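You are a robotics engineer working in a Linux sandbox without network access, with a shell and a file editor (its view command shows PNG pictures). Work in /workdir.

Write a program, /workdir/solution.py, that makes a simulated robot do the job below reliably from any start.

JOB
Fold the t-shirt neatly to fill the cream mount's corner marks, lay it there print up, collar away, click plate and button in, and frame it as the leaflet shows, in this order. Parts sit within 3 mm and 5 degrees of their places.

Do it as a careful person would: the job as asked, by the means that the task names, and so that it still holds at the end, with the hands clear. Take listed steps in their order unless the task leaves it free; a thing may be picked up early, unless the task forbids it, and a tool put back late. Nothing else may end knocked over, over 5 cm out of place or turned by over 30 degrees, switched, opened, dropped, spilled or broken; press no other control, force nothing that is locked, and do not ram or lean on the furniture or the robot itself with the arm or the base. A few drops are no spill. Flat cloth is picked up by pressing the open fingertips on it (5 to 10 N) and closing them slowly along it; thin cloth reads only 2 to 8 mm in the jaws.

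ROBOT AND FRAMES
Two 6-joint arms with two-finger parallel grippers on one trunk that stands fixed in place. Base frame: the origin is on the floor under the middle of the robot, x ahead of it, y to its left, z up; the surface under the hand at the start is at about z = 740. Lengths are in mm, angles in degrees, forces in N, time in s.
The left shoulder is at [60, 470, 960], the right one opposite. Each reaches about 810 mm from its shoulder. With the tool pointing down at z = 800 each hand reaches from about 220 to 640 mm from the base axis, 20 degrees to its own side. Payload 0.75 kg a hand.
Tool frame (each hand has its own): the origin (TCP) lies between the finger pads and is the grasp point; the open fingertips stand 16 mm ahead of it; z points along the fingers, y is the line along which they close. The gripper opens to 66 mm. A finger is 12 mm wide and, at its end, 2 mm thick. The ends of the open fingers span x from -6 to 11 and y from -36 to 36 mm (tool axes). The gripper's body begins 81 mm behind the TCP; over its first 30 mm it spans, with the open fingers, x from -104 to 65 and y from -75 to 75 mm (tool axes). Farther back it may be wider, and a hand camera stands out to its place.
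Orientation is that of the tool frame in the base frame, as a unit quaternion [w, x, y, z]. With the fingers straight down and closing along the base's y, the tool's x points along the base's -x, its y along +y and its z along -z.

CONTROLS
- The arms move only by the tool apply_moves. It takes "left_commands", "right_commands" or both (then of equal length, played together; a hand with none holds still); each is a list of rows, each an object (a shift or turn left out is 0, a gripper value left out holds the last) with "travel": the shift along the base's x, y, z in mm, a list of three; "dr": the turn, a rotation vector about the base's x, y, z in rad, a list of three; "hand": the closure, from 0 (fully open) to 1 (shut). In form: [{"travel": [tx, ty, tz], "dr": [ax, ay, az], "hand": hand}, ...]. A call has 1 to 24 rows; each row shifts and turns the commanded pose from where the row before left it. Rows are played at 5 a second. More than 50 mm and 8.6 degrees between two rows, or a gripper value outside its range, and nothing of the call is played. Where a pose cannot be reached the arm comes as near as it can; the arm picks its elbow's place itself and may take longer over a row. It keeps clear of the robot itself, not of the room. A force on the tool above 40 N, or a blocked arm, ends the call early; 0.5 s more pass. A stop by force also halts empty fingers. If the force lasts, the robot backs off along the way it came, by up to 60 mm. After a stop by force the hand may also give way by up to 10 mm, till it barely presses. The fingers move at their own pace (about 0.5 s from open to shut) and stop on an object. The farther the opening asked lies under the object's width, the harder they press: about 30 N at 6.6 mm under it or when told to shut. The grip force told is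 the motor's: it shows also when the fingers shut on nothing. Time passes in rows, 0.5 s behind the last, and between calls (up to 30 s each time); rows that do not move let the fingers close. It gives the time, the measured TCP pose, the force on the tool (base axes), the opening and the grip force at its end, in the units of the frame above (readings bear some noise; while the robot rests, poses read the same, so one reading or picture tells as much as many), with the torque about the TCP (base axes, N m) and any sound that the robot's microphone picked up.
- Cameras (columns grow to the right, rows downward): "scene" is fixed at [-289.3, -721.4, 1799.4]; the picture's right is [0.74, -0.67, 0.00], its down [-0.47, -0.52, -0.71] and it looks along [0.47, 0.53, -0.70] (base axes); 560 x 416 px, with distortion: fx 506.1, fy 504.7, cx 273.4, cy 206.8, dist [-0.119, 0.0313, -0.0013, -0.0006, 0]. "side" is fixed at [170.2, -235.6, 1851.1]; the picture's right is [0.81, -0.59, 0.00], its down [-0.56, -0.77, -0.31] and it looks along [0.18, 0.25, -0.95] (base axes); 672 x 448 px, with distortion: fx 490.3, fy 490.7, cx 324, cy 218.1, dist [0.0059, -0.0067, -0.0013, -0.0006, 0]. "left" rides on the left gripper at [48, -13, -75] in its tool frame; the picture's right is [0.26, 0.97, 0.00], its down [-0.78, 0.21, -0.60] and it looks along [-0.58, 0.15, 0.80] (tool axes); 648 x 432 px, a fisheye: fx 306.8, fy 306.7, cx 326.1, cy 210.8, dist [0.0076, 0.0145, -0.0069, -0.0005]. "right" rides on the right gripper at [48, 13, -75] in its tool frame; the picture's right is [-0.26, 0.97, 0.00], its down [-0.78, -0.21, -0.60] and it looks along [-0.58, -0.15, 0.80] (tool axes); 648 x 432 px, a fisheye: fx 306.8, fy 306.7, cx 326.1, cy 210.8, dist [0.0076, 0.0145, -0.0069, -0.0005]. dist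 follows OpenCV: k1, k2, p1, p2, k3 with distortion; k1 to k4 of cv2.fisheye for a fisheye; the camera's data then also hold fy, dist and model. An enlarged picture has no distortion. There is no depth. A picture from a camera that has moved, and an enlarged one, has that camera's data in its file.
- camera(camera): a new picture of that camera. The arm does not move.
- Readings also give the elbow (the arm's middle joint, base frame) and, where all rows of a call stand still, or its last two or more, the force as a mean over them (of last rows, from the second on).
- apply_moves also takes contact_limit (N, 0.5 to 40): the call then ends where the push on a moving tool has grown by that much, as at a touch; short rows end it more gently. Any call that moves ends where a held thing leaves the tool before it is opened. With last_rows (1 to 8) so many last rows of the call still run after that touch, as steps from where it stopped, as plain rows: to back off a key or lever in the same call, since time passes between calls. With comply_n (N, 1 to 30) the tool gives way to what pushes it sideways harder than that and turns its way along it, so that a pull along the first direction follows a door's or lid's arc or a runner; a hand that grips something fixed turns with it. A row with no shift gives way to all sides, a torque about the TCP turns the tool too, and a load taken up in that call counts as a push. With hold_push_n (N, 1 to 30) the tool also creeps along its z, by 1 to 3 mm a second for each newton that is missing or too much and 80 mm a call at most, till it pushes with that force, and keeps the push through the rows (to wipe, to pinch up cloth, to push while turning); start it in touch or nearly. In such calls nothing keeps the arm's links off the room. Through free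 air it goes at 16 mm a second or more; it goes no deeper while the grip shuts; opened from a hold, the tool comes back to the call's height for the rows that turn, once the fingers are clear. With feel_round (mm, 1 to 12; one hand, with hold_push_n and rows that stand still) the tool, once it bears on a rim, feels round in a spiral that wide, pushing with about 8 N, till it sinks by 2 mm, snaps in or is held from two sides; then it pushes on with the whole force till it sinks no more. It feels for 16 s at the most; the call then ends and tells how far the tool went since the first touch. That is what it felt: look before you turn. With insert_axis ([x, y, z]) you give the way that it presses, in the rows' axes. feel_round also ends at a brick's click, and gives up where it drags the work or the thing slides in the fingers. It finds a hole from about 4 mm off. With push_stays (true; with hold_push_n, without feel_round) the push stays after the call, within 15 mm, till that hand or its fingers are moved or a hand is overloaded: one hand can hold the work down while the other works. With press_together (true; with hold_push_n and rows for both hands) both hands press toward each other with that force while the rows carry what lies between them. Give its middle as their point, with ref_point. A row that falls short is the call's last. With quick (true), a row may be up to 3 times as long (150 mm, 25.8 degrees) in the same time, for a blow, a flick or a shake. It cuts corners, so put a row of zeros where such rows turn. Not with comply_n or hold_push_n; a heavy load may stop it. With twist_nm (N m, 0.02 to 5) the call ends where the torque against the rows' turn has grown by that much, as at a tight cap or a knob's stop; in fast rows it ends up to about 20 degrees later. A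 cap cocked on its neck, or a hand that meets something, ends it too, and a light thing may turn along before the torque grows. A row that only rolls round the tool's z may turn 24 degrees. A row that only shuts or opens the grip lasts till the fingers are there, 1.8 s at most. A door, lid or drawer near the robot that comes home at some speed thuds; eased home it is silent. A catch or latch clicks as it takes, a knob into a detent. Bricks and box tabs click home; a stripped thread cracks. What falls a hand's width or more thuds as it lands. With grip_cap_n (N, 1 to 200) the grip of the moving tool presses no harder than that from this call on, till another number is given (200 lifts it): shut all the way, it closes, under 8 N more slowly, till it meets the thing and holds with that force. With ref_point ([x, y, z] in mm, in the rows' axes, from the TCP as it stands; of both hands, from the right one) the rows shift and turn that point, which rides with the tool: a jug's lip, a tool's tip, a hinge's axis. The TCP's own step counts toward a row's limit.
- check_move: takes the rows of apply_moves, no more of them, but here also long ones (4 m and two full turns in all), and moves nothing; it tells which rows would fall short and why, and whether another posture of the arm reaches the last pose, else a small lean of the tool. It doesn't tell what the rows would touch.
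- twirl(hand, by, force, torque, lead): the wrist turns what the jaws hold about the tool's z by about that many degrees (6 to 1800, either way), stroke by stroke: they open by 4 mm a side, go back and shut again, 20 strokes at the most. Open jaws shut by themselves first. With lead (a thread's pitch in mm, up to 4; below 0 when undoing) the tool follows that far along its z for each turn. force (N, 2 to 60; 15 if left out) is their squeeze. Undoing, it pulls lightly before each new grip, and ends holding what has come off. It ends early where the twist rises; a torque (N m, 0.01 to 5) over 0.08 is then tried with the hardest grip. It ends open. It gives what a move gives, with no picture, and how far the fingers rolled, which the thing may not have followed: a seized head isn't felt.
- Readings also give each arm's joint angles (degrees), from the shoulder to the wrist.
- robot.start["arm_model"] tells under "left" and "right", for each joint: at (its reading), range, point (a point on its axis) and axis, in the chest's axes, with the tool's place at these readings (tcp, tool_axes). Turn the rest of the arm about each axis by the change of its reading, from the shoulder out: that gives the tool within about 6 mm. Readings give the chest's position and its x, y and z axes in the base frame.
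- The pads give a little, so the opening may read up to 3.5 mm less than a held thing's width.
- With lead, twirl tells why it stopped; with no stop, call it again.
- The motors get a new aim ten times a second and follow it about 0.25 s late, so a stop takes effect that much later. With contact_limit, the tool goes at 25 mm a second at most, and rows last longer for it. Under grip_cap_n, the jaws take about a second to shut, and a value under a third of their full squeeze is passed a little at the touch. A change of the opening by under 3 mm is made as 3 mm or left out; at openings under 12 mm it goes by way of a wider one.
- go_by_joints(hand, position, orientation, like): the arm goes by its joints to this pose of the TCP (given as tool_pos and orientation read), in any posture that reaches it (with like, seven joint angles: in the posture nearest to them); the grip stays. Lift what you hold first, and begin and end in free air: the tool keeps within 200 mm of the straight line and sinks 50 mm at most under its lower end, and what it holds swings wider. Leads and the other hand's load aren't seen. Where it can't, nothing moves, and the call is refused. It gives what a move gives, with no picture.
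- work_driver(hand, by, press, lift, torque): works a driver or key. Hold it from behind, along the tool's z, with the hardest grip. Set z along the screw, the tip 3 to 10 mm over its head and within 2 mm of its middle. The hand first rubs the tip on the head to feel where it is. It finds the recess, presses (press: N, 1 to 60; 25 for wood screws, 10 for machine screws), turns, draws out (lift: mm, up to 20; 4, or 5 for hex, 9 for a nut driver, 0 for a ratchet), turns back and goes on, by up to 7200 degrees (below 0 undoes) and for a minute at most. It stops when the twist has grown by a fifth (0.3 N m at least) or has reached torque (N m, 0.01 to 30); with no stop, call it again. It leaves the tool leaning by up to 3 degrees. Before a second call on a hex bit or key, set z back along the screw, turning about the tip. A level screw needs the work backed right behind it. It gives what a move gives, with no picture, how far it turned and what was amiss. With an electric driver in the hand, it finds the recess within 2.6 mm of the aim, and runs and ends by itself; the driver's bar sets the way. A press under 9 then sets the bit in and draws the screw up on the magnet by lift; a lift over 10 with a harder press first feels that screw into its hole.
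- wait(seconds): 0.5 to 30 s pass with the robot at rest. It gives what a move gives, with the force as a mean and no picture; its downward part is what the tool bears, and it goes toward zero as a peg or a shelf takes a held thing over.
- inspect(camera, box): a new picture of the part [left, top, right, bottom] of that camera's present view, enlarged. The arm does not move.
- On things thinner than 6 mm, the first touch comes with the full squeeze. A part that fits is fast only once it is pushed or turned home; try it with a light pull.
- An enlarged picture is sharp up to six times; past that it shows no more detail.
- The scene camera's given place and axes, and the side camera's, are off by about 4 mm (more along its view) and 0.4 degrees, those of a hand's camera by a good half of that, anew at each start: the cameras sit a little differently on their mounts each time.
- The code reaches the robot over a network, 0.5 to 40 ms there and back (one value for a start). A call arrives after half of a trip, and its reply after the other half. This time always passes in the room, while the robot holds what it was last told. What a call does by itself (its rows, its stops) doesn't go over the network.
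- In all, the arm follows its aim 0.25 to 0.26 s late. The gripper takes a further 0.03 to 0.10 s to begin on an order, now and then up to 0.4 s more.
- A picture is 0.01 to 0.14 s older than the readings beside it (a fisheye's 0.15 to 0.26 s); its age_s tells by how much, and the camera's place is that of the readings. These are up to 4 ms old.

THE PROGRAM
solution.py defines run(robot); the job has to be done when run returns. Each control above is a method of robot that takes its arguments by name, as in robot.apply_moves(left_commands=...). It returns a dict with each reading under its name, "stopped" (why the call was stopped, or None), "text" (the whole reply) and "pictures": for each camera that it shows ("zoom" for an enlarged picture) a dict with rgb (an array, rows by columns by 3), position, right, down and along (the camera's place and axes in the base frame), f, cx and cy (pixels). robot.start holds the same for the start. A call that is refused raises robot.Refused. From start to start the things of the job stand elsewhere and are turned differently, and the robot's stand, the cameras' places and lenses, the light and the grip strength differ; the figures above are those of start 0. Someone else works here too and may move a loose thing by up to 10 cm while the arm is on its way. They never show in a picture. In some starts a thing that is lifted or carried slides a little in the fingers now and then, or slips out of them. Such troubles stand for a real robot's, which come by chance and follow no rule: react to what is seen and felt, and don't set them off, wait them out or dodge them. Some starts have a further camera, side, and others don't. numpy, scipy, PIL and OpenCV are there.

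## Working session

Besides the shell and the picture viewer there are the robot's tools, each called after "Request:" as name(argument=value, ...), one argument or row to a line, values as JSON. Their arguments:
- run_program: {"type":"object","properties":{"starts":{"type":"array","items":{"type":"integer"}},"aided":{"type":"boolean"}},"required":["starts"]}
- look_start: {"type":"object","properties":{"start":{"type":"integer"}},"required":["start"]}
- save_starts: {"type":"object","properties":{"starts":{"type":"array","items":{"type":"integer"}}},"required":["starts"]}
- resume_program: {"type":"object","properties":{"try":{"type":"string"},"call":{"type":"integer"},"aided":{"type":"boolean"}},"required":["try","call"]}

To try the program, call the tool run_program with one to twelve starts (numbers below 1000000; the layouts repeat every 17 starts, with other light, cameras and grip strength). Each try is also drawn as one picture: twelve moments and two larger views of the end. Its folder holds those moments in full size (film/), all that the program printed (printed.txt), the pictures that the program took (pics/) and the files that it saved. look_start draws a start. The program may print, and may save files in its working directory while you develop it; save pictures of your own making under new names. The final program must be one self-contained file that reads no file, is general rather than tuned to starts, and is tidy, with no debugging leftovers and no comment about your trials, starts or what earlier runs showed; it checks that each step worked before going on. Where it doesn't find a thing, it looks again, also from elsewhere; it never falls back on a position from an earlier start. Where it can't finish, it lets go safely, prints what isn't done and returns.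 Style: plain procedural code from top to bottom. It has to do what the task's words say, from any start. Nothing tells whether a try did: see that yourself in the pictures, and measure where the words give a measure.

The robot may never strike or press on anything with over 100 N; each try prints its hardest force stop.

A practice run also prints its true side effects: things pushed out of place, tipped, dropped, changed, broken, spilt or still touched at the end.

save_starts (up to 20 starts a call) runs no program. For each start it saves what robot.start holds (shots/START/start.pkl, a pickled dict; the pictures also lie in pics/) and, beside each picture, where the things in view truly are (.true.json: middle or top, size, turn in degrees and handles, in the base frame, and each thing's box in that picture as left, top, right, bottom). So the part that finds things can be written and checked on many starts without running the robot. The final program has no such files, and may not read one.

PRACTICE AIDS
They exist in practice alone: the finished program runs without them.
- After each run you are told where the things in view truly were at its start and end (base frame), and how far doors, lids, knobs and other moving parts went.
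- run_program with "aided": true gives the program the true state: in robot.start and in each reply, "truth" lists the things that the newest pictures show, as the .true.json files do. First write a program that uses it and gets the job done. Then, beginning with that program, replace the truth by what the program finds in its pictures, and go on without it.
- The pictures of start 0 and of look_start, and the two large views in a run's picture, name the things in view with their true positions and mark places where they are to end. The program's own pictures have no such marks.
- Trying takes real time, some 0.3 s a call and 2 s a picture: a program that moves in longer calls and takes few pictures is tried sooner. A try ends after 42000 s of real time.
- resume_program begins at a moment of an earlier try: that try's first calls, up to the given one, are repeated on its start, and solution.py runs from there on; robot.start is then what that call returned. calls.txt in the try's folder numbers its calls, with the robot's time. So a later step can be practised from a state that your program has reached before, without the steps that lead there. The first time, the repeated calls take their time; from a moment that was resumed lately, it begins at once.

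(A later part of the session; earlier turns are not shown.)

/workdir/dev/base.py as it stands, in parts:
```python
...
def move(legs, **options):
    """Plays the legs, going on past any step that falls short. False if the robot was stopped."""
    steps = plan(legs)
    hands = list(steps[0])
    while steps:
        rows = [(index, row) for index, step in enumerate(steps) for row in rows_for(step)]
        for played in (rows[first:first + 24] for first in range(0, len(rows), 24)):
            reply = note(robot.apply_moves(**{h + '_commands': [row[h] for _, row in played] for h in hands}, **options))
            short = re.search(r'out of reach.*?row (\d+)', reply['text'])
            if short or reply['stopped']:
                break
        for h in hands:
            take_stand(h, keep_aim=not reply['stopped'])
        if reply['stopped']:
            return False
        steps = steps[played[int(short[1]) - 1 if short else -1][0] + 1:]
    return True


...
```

```bash
cd /workdir; for s in 341 349 356; do echo "== $s"; awk '/^part plate/{f=1} /^heap/{if(f)exit} f' runs/050_start$s/log.txt | grep -vE "camera" | sed -E "s/apply_moves//; s/_commands//g; s/array//g; s/'//g; s/ +/ /g; s/real [^ ]*//" | cut -c1-170 | head -16; python3 tools/moves 050_start$s | grep plate | head -3; done; echo; W=200 tools/g 50 '^(heap|scoop|hem|caught|flat|pinch)|STOP' 340
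```

```text
== 341
part plate [ 84. 134.2 7.2] 1 -100 TRUE tilt 0 err [ 1. 0.3 -0.3]
#30 {right: 1}  t=37.5 | r [585, -118, 795] e[-0.2, -0.6, 0.3] F[2, 3, 4] g33.4
#31 {right: 5}  t=39.0 | r [592, -115, 765] e[-0.2, -1.3, -2.2] F[-9, -5, 3] g33.4
#32 {right: 5}  t=40.5 | r [591, -113, 766] e[-0.9, 0.9, -0.6] F[-10, -6, 2] g33.4
#33 {right: 5}  t=42.1 | r [593, -114, 768] e[1.0, -0.5, 1.0] F[-2, 0, 3] g33.4
#34 {right: 4}  t=43.4 | r [598, -111, 751] e[1.1, 0.1, 2.6] F[3, 3, 4] g33.4
down [-0.5 -2.5 -2.1] 751.0 [12.4 8.2]
#35 {right: 5}  t=44.9 | r [594, -114, 742] e[-2.8, -2.1, -6.1] F[-18, -12, 4] g0.0
MISSED 0.0
#36 {right: 3}  t=46.1 | r [602, -114, 808] e[5.6, -2.4, -0.1] F[-2, -1, -6] g44.5
#37 {right: 18}  t=50.2 | r [167, -635, 1044] e[-3.2, 5.4, 3.7] F[-3, 5, -5] g44.5
#44 {right: 9}  t=52.9 | r [420, -434, 981] e[-1.9, -0.8, 1.0] F[-9, -1, -3] g65.7
#46 {right: 9}  t=55.3 | r [437, -84, 979] e[0.6, 0.6, -1.1] F[-16, -16, -6] g65.7
#48 {right: 14}  t=58.7 | r [171, -642, 1042] e[0.9, -1.6, 1.6] F[-1, 5, -5] g65.7
#49 {right: 2}  t=59.6 | r [170, -640, 1039] e[-0.1, -0.4, -1.2] F[3, -6, 5] g65.7
#51 {right: 11}  t=62.9 | r [353, -367, 817] e[-1.7, 0.1, -0.5] F[-7, -4, 1] g45.2
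  plate 29 -> 38 [593.0, -114.0, 748.0] [680.0, -94.0, 750.0]
== 349
part plate [-121.3 194. 6.7] 1 -170 TRUE tilt 0 err [ 1.8 -0.8 -0.8]
#26 {right: 1}  t=33.6 | r [393, -56, 795] e[1.5, 0.5, -0.6] F[-6, -9, 2] g33.0
#27 {right: 5}  t=35.1 | r [393, -57, 766] e[1.1, -0.7, -0.7] F[-1, 0, 2] g33.0
#28 {right: 5}  t=36.7 | r [391, -60, 764] e[-1.2, -3.0, -2.5] F[-9, -11, 2] g33.0
#29 {right: 5}  t=38.2 | r [393, -52, 770] e[1.6, 4.4, 3.9] F[0, 1, 4] g33.0
#30 {right: 4}  t=39.5 | r [393, -55, 745] e[-0.9, -2.7, -2.3] F[-2, 0, 2] g33.0
down [-1. 1.6 2.3] 744.9 [0. 0.]
#31 {right: 5}  t=41.0 | r [392, -50, 746] e[-1.2, 1.7, -0.8] F[-4, -6, -1] g0.0
MISSED 0.0
#32 {right: 3}  t=42.1 | r [396, -53, 806] e[2.6, -1.3, -0.7] F[0, 1, -5] g44.7
#33 {right: 17}  t=46.1 | r [169, -640, 1042] e[-1.2, 0.2, 2.3] F[-2, 4, -4] g44.7
#39 {right: 17}  t=50.3 | r [381, 3, 821] e[-3.9, 1.2, 2.1] F[-12, -16, 1] g44.7
#41 {right: 16}  t=54.1 | r [170, -641, 1037] e[-0.2, -0.9, -3.4] F[-2, 5, -5] g44.7
#43 {right: 11}  t=56.9 | r [280, -375, 820] e[1.9, -0.0, 2.0] F[-5, -5, 2] g44.7
costs 1.95 3.87
part button [-223.8 -133.7 6.5] 0 0 TRUE tilt 0 err [ 0.2 -1.7 -1. ]
  plate 25 -> 34 [387.0, -53.0, 748.0] [380.0, 18.0, 750.0]
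== 356
part plate [ -1.9 142.9 -4.5] 1 9 TRUE tilt 0 err [ -7. -5.2 -12. ]
#28 {right: 1}  t=36.1 | r [508, -106, 780] e[-2.5, -1.2, -3.8] F[19, 16, -4] g33.0
#29 {right: 5}  t=37.6 | r [514, -104, 760] e[3.4, 0.5, 4.9] F[-7, -5, 4] g33.0
#30 {right: 5}  t=39.2 | r [509, -104, 755] e[-1.4, 0.9, 0.4] F[-4, -1, 4] g33.0
#31 {right: 5}  t=40.7 | r [510, -106, 753] e[-0.3, -0.7, -2.0] F[3, 3, 2] g33.0
#32 {right: 4}  t=42.0 | r [509, -103, 740] e[-1.0, 2.6, 3.6] F[-15, -10, 6] g33.0
down [ 0.9 2. -3.6] 739.6 [0. 0.]
#33 {right: 5}  t=43.6 | r [511, -106, 740] e[1.0, -0.5, 3.6] F[7, 7, 11] g8.6
MISSED 8.6
#34 {right: 3}  t=44.7 | r [506, -106, 783] e[-4.1, -0.1, -12.9] F[1, 2, -5] g44.6
#35 {right: 17}  t=48.7 | r [170, -641, 1041] e[-0.5, -1.3, 0.8] F[-3, 4, -4] g44.6
#41 {right: 17}  t=53.0 | r [521, -95, 821] e[1.4, 1.0, 2.5] F[-7, -6, 2] g44.6
#43 {right: 17}  t=57.1 | r [167, -641, 1036] e[-2.7, -0.6, -4.1] F[-3, 4, -6] g44.6
#45 {right: 12}  t=60.1 | r [323, -372, 816] e[-1.4, 0.7, -2.2] F[-5, -5, 2] g44.6
costs 1.44 4.38
part button [-172.7 -127.3 6.7] 0 0 TRUE tilt 0 err [ 1.3 -0.3 -0.8]

== 050_start340
heap [339.7 10.5 745. ] 48.4 [-2.4 -4.2 -5. ] [170.4 0.6 -5. ] [1.5 3.8]
pinch [(left, ([357.4, 6.5, 741. ]), ([-0.5, -8.4, 7.5]), 16, 8.2)]
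scoop 0 [2.6 2.2 4.5] 0.0
scoop 1 [2.4 0.3 2.9] 0.0
scoop 2 [ 0.6 2.2 -0.8] 0.0
scoop 3 [ 2.1 0.4 -1.8] 1.4
hem 3.1 1.4
caught (([-13.9, -10.7, -2.1]), ([22.1, -4.7, -9.1]), ([ -2.5, 4.1, -17.6]))
flat [204.7 -34.5 745. ] 21.9 49524 [ 32.8 83.3 112.7] [[-102, 43, 113, 61, 58], [119, 125, 130, 123, 61]]
STUCK the shirt does not lie flat
```

```bash
cd /workdir; tools/cloth 50 342,343,346,347,350,351,352,353; W=150 tools/g 50 '^(\{|edges|packet|MEND|SLIP)' | sed -E 's/ +/ /g; s/edges \[[^]]*\]/e/' | grep -vE '^(Done|STUCK)' | tr '\n' ' ' | sed 's/== /\n/g' | grep packet
```

```text
050_start342 {two: True, smax: 225, ahead: 12, loop: 7, taut: 2, yaw: 90, tow: 32, grab: 28, end: 20, let: 34, in: 9} e -0.0 [[66, 66, 66, 68, 69], [119, 121, 123, 157, 121]] e 0.6 [[60, 62, 64, 67, 67], [63, 62, 59, 64, 71]] packet [-13.8 5.4 0. ] yaw 5.4 size 169 147 fill 0.9 packet [-3.2 -6.8 0. ] yaw -6.5 size 171 151 fill 0.8 packet [-2.5 -5.5 0. ] yaw -2.7 size 169 152 fill 0.8 packet [-2.2 -5. 0. ] yaw -1.9 size 169 153 fill 0.8 
050_start343 {two: False, smax: 245, ahead: 12, loop: 7, taut: -3, yaw: 90, tow: 24, grab: 28, end: 10, let: 18, in: 9} e 0.4 [[47, 88, 64, 71, 73], [126, 132, 132, 152, 122]] e 3.3 [[61, 85, 63, 70, 72], [69, 72, 69, 71, 66]] MEND left 39 105 e 2.6 [[63, 77, 63, 70, 72], [69, 73, 70, 71, 66]] packet [-13.9 -3.9 0. ] yaw 3.1 size 173 173 fill 0.8 packet [-6.9 -2. 0. ] yaw -1.0 size 171 171 fill 0.8 packet [-4. -2. 0.] yaw -1.6 size 172 171 fill 0.8 
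050_start346 {two: True, smax: 225, ahead: 4, loop: 7, taut: -3, yaw: 90, tow: 32, grab: 36, end: 20, let: 18, in: 13} e 2.5 [[64, 70, 71, 70, 68], [123, 124, 127, 157, 123]] e 3.6 [[63, 69, 69, 67, 66], [69, 66, 64, 65, 69]] packet [-9.3 0.6 0. ] yaw 2.3 size 168 145 fill 0.9 packet [-6.9 -9.4 -0. ] yaw -9.2 size 171 145 fill 0.8 packet [-0.5 -4.5 0. ] yaw 0.0 size 171 145 fill 0.9 
050_start347 {two: True, smax: 245, ahead: 4, loop: 7, taut: -3, yaw: 90, tow: 24, grab: 36, end: 20, let: 34, in: 13} e -2.2 [[67, 71, 70, 69, 67], [124, 125, 125, 166, 125]] e 0.8 [[63, 67, 65, 62, 58], [66, 62, 62, 62, 63]] packet [-14.9 0.7 0. ] yaw 2.4 size 156 137 fill 0.9 packet [ 0.6 -8.8 0. ] yaw -17.4 size 168 156 fill 0.8 packet [ 2. -3.7 0. ] yaw -3.1 size 166 157 fill 0.7 packet [-0.3 -3.3 0. ] yaw -0.6 size 168 158 fill 0.7 
050_start350 {two: False, smax: 245, ahead: 12, loop: 7, taut: 2, yaw: 110, tow: 24, grab: 28, end: 20, let: 18, in: 13} e 2.6 [[76, 93, 66, 70, 69], [129, 129, 125, 159, 116]] e 5.4 [[78, 91, 64, 69, 69], [69, 72, 70, 68, 68]] MEND left 48 116 e 4.1 [[78, 74, 64, 70, 70], [70, 74, 72, 69, 66]] packet [-3.9 -4.9 -0. ] yaw 2.0 size 163 170 fill 0.9 packet [-0.5 0.5 0. ] yaw 0.0 size 165 165 fill 0.9 
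050_start351 {two: True, smax: 225, ahead: 4, loop: 7, taut: 2, yaw: 110, tow: 32, grab: 36, end: 20, let: 34, in: 9} e -1.2 [[72, 69, 68, 68, 69], [126, 128, 126, 155, 124]] e -0.2 [[65, 64, 66, 66, 66], [69, 66, 63, 66, 68]] packet [-16.5 -4.7 0. ] yaw -1.0 size 183 158 fill 0.8 packet [-15.3 -11.4 0. ] yaw -10.5 size 169 158 fill 0.8 packet [-1. -3.5 0. ] yaw 0.0 size 168 157 fill 0.8 
050_start352 {two: True, smax: 245, ahead: 4, loop: 7, taut: -3, yaw: 110, tow: 24, grab: 36, end: 10, let: 18, in: 9} e 1.5 [[65, 70, 70, 70, 68], [125, 125, 124, 157, 121]] e 2.9 [[64, 71, 71, 71, 67], [72, 66, 66, 71, 76]] packet [-6.9 -8.6 0. ] yaw 2.0 size 173 157 fill 0.9 packet [-3. 12.8 0. ] yaw 1.9 size 172 157 fill 0.9 packet [-2.5 1.5 0. ] yaw 0.0 size 171 157 fill 0.9 
050_start353 {two: True, smax: 225, ahead: 12, loop: 7, taut: -3, yaw: 110, tow: 32, grab: 28, end: 20, let: 18, in: 9} e 2.4 [[64, 68, 69, 71, 70], [124, 125, 128, 175, 115]] e 5.3 [[61, 67, 70, 72, 71], [67, 68, 67, 72, 78]] packet [ 0.3 -10.9 0. ] yaw -5.5 size 170 172 fill 0.8 packet [-1.4 -0.4 0. ] yaw -3.0 size 168 170 fill 0.8 packet [-1.5 0.2 0. ] yaw -1.7 size 168 169 fill 0.8 
```

View /tmp/m.png

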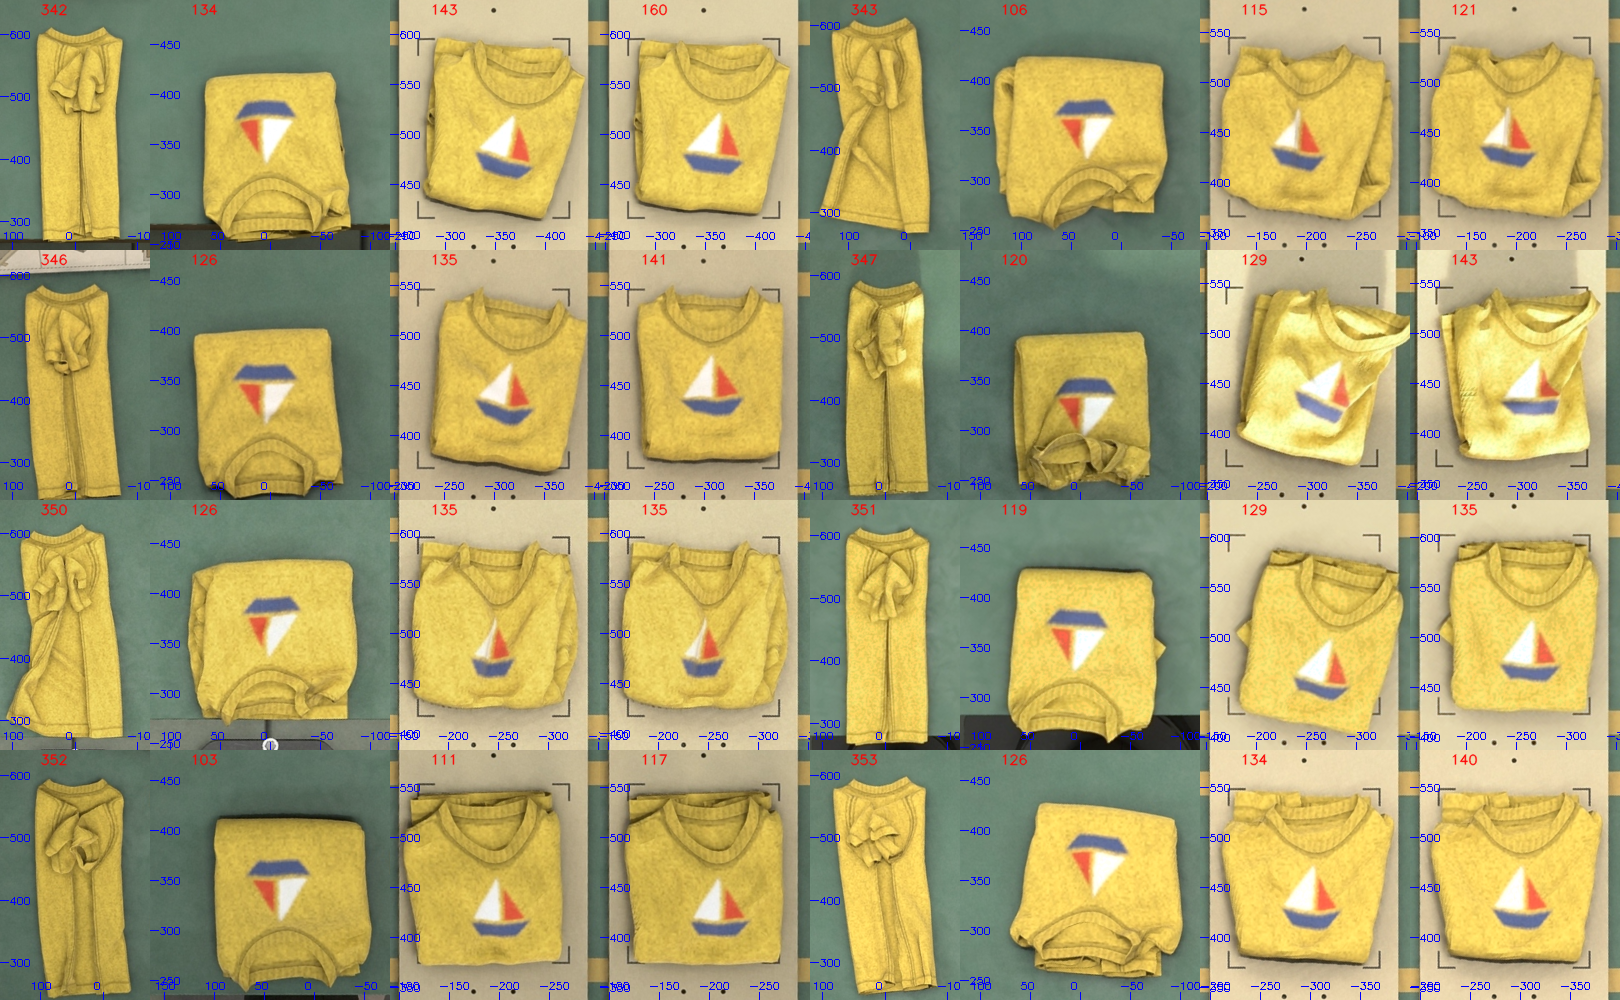

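```bash
cd /workdir; ls; ls dev tools; wc -l dev/*.py; cat /tmp/e.py
```

```text
__pycache__
dev
old
pics
runs
shots
solution.py
start0
tools
dev:
an.py
base.py
devtools.py
e034.txt
geo.py
p_1vision.py
p_2calib.py
p_3things.py
p_4parts.py
p_5frame.py
p_6shirt.py
p_7fold.py
p_8run.py

tools:
__pycache__
b
cloth
g
l
mont.py
moves
o
parts
rep.py
v
   67 dev/an.py
  288 dev/base.py
  116 dev/devtools.py
   18 dev/geo.py
  175 dev/p_1vision.py
  184 dev/p_2calib.py
  168 dev/p_3things.py
  330 dev/p_4parts.py
  112 dev/p_5frame.py
  147 dev/p_6shirt.py
  298 dev/p_7fold.py
   31 dev/p_8run.py
 1934 total
def cloth_only():
    calibrate(); lay_on_mount(fold_shirt())
def run(r):
    global V, begin
    dev_begin(r); i=[0,1,2,3,6,7,9,10,11,12,13,16].index(start_no()%17)
    V=dict(two=i%4!=3,smax=[225,245][i%2],ahead=[4,12][i//2%2],loop=7,taut=[2,-3][i//3%2],yaw=[90,110][i//6%2],tow=[32,24][i%2],grab=[36,28][i//2%2],end=[10,20,20][i%3],let=[18,18,34][i%3])
    V['in']=[9,13][i//4%2]
    say(V)
    main(r,cloth_only); done()
```

```bash
cd /workdir; cat dev/base.py
```

```text
"""Folds the t-shirt onto the mount, clicks plate and button in and sets the frame round it."""
import re
from types import SimpleNamespace

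import cv2
import numpy as np
from scipy.optimize import least_squares
from scipy.spatial import cKDTree
from scipy.spatial.transform import Rotation

HANDS = ('left', 'right')
SIDE = {'left': 1, 'right': -1}
UP = np.array([0.0, 0.0, 1.0])
TABLE = 740.0
BOARD = TABLE + 9
TIP = 16.0
UPPER_ARM, FOREARM, WRIST, ELBOW_SET = 305.9, 300.0, 199.8, 11.3
STIFFNESS = 1000 * np.array([230, 230, 200, 80, 80, 80])

robot = None
S = SimpleNamespace()


class Stuck(Exception):
    """A step of the job could not be done."""


# ---------------------------------------------------------------- geometry

def vec(*a):
    return np.array(a, float)


def norm(v):
    return float(np.linalg.norm(v))


def unit(v):
    return np.asarray(v, float) / max(norm(v), 1e-9)


def turn(rotation_vector):
    return Rotation.from_rotvec(rotation_vector).as_matrix()


def rotvec(R):
    return Rotation.from_matrix(R).as_rotvec()


def about_up(angle):
    return turn(UP * np.radians(angle))


def heading(angle):
    return about_up(angle)[:, 0]


def angle_of(v):
    return float(np.degrees(np.arctan2(v[1], v[0])))


def nearest(angle, to, period=180):
    return to + (angle - to + period / 2) % period - period / 2


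def level(p, z=TABLE):
    return vec(p[0], p[1], z)


def attitude(yaw=0.0, lean=(0.0, 0.0)):
    """Fingers down, turned by yaw from closing along y, tips leaning toward lean (degrees, in x and y)."""
    return turn(np.radians([lean[1], -lean[0], 0.0])) @ about_up(yaw) @ np.diag([-1.0, 1.0, -1.0])


# ---------------------------------------------------------------- the arms

def shoulder(hand):
    return vec(60, 470 * SIDE[hand], 960)


def bearing(hand, p):
    return angle_of(np.asarray(p, float) - shoulder(hand))


def posture(hand, p, R):
    """Elbow and wrist for a tool pose, and the arm's margin to being stretched out or straight in the wrist."""
    wrist = p - WRIST * R[:, 2]
    w = wrist - shoulder(hand)
    d, outward = norm(w), unit(level(w, 0))
    spread = np.arccos(np.clip((UPPER_ARM ** 2 + d * d - FOREARM ** 2) / (2 * UPPER_ARM * d), -1, 1))
    tilt = np.arctan2(norm(w[:2]), w[2]) - spread
    elbow = shoulder(hand) + UPPER_ARM * (np.sin(tilt) * outward + np.cos(tilt) * UP)
    forearm_lean, tool_lean = (np.degrees(np.arctan2(v @ outward, -v[2])) for v in (wrist - elbow, R[:, 2]))
    return elbow, wrist, min(UPPER_ARM + FOREARM - 4 - d, 4 * (67 + ELBOW_SET - np.degrees(tilt)), forearm_lean - tool_lean)


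def arm_effects(hand, p, R, point):
    """Shift of a point on the tool and turn of the tool, for a radian of each joint and a mm of the arm's foot."""
    elbow, wrist, _ = posture(hand, p, R)
    across, forearm = heading(bearing(hand, wrist) + 90), unit(wrist - elbow)
    axes = [(shoulder(hand), UP), (shoulder(hand), across), (elbow, across), (wrist, forearm),
            (wrist, unit(np.cross(forearm, R[:, 2]))), (wrist, R[:, 2])]
    return np.c_[np.transpose([np.r_[np.cross(axis, point - origin), axis] for origin, axis in axes]), np.eye(6, 3)]


def offset_pose(hand, p, R, sign):
    """From a pose as read to the true one (sign 1) or back (sign -1)."""
    x = sign * arm_effects(hand, p, R, p) @ S.arm_error[hand]
    return p + x[:3], turn(x[3:]) @ R


def read_pose(hand):
    w, x, y, z = S.now[hand + '_orientation']
    return vec(*S.now[hand + '_tool_pos']), Rotation.from_quat([x, y, z, w]).as_matrix()


def pose(hand):
    """True place of the fingertips' middle, and attitude."""
    p, R = offset_pose(hand, *read_pose(hand), 1)
    return p + TIP * R[:, 2], R


def tip_of(hand):
    return pose(hand)[0]


def aim_of(hand):
    return S.aim[hand][0]


def force(hand):
    return vec(*S.now[hand + '_contact_force'])


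def gap(hand):
    return S.now[hand + '_finger_gap']


def note(reply):
    S.now.update({k: v for k, v in reply.items() if k != 'pictures'})
    S.clicks += bool(re.search(r'heard.*(snap|click)', reply['text']))
    return reply


def command_for(hand, p, R, push):
    """The pose to command so that the arm comes to read p, R while its fingertips push down with a force.

    It leads by the joints' sag, by their friction and by how far they yield to that force.
    """
    J = arm_effects(hand, p, R, p)[:, :6]
    before, Q = S.reading[hand]
    weights = np.repeat([1, 200], 3)
    turned = np.linalg.lstsq(J * weights[:, None], np.r_[p - before, rotvec(R @ Q.T)] * weights, rcond=0.02)[0]
    S.sense[hand], S.reading[hand] = np.clip(S.sense[hand] + np.degrees(turned) / 0.12, -1, 1), (p, R)
    elbow, wrist, _ = posture(hand, p, R)
    reach, forearm = norm((wrist - shoulder(hand))[:2]), norm((wrist - elbow)[:2])
    sag, play = vec(0, -0.0024 * reach, -0.002 * forearm, 0, 0, 0), vec(0.28, 0.0013 * reach, 0.0019 * forearm, 0.06, 0.12, 0.28)
    yielded = -push * arm_effects(hand, p, R, p + TIP * R[:, 2])[2, :6] / STIFFNESS
    lead = J @ (np.radians(sag + play * S.sense[hand]) + yielded)
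    return p + lead[:3], turn(lead[3:]) @ R


def take_stand(hand, keep_aim=False):
    """Reckons the next rows from where the hand has got to."""
    if not keep_aim:
        S.aim[hand], S.push[hand] = pose(hand), 0.0
    S.reading[hand] = read_pose(hand)
    S.sent[hand] = command_for(hand, *read_pose(hand), S.push[hand])


def begin(given):
    global robot
    robot = given
    S.now, S.reading, S.sent, S.aim, S.opening, S.push = {}, {}, {}, {}, {}, {}
    S.sense = {h: np.zeros(6) for h in HANDS}
    S.arm_error = {h: np.zeros(9) for h in HANDS}
    S.lens_error = {name: np.zeros(6) for name in robot.start['pictures']}
    S.cameras = {name: {**c, 'rgb': None, 'size': c['rgb'].shape[1::-1]} for name, c in robot.start['pictures'].items()}
    S.tint = {name: tint_of(c) for name, c in robot.start['pictures'].items()}
    S.clicks, S.shirt_laid, S.seen = 0, False, {}
    note(robot.start)
    for h in HANDS:
        take_stand(h)
        S.opening[h] = min(gap(h), 66.0)


def spare_reach(hand, tip, R):
    return posture(hand, tip - TIP * R[:, 2], R)[2]


def within_reach(hand, tip, R):
    """The attitude, leant outward or inward as little as the arm needs to get to this point."""
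    axis, leant = heading(bearing(hand, tip) - 90), []
    for angle in sorted(range(-35, 55), key=abs):
        leant.append(turn(np.radians(angle) * axis) @ R)
        if spare_reach(hand, tip, leant[-1]) > 8:
            return leant[-1]
    return max(leant, key=lambda each: spare_reach(hand, tip, each))


def way(tip=None, R=None, opening=None, push=0.0, speed=240.0, rows=1):
    """A waypoint of the fingertips; place, attitude and opening stay as they are if left out."""
    return SimpleNamespace(state=(tip, R, opening, push), speed=speed, rows=rows)


def wrist_turn(hand, start, end):
    """The turn about the vertical between two poses, the way round that the wrist's range allows."""
    first, last = (nearest(angle_of(-R[:, 0]), bearing(hand, tip), 360) for tip, R, *_ in (start, end))
    return last - first


def plan(legs):
    """Poses, openings and pushes, row by row, for legs that each give a waypoint by hand. The hands keep in step."""
    hands = [h for h in HANDS if any(h in leg for leg in legs)]
    at = {h: (*S.aim[h], S.opening[h], S.push[h]) for h in hands}
    steps = []
    for leg in legs:
        to = {**at, **{h: tuple(old if new is None else new for old, new in zip(at[h], w.state)) for h, w in leg.items()}}
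        spin = {h: wrist_turn(h, at[h], to[h]) for h in hands}
        lean = {h: rotvec(about_up(-spin[h]) @ to[h][1] @ at[h][1].T) for h in hands}
        n = int(np.ceil(max(max(w.rows, norm(to[h][0] - at[h][0]) * 5 / w.speed - 1e-6, np.hypot(spin[h], np.degrees(norm(lean[h]))) / 8)
                            for h, w in leg.items())))
        for s in np.arange(1, n + 1) / n:
            step = {}
            for h in hands:
                tip, opening, push = (at[h][i] + s * (to[h][i] - at[h][i]) for i in (0, 2, 3))
                step[h] = (tip, within_reach(h, tip, about_up(s * spin[h]) @ turn(s * lean[h]) @ at[h][1]), opening, push)
            steps.append(step)
        at = to
    return steps


def rows_for(step):
    """Command rows by hand that lead to one planned step, each within a row's limits."""
    moves = {}
    for h, (tip, R, opening, push) in step.items():
        p, Q = command_for(h, *offset_pose(h, tip - TIP * R[:, 2], R, -1), push)
        moves[h] = (p - S.sent[h][0], rotvec(Q @ S.sent[h][1].T), 1 - float(np.clip(opening, 0, 66)) / 66)
        S.sent[h], S.aim[h], S.opening[h], S.push[h] = (p, Q), (tip, R), opening, push
    n = 1 + int(max(max(norm(shift) / 49.9, np.degrees(norm(spin)) / 8.55) for shift, spin, _ in moves.values()))
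    return n * [{h: {'travel': (shift / n).tolist(), 'dr': (spin / n).tolist(), 'hand': closure}
                 for h, (shift, spin, closure) in moves.items()}]


def move(legs, **options):
    """Plays the legs, going on past any step that falls short. False if the robot was stopped."""
    steps = plan(legs)
    hands = list(steps[0])
    while steps:
        rows = [(index, row) for index, step in enumerate(steps) for row in rows_for(step)]
        for played in (rows[first:first + 24] for first in range(0, len(rows), 24)):
            reply = note(robot.apply_moves(**{h + '_commands': [row[h] for _, row in played] for h in hands}, **options))
            short = re.search(r'out of reach.*?row (\d+)', reply['text'])
            if short or reply['stopped']:
                break
        for h in hands:
            take_stand(h, keep_aim=not reply['stopped'])
        if reply['stopped']:
            return False
        steps = steps[played[int(short[1]) - 1 if short else -1][0] + 1:]
    return True


def go(hand, *ways, **options):
    return move([{hand: w} for w in ways], **options)


def go_both(*pairs, **options):
    return move([dict(zip(HANDS, pair)) for pair in pairs], **options)


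def settle(*hands, within=1.5, degrees=1.0, rounds=3):
    """Goes on toward their aims till the hands rest there."""
    for _ in range(rounds):
        off = [h for h in hands if norm((aim_of(h) - tip_of(h)) * (1, 1, 0.6)) > within
               or np.degrees(norm(rotvec(S.aim[h][1] @ pose(h)[1].T))) > degrees]
        if not off or not move([{h: way() for h in off}]):
            break


def home_in(hand, tip, R, within=0.6):
    """Comes down to a pose, each time by the same way, so that the joints' friction errs alike and can be allowed for."""
    aside = 5 * heading(bearing(hand, tip) + 135)
    for _ in range(3):
        go(hand, way(tip + aside + 8 * UP, R), way(), way(tip + 8 * UP), way(tip, speed=20))
        if norm((tip_of(hand) - tip)[:2]) < within:
            break
    S.aim[hand] = level(tip_of(hand), tip[2]), pose(hand)[1]
```

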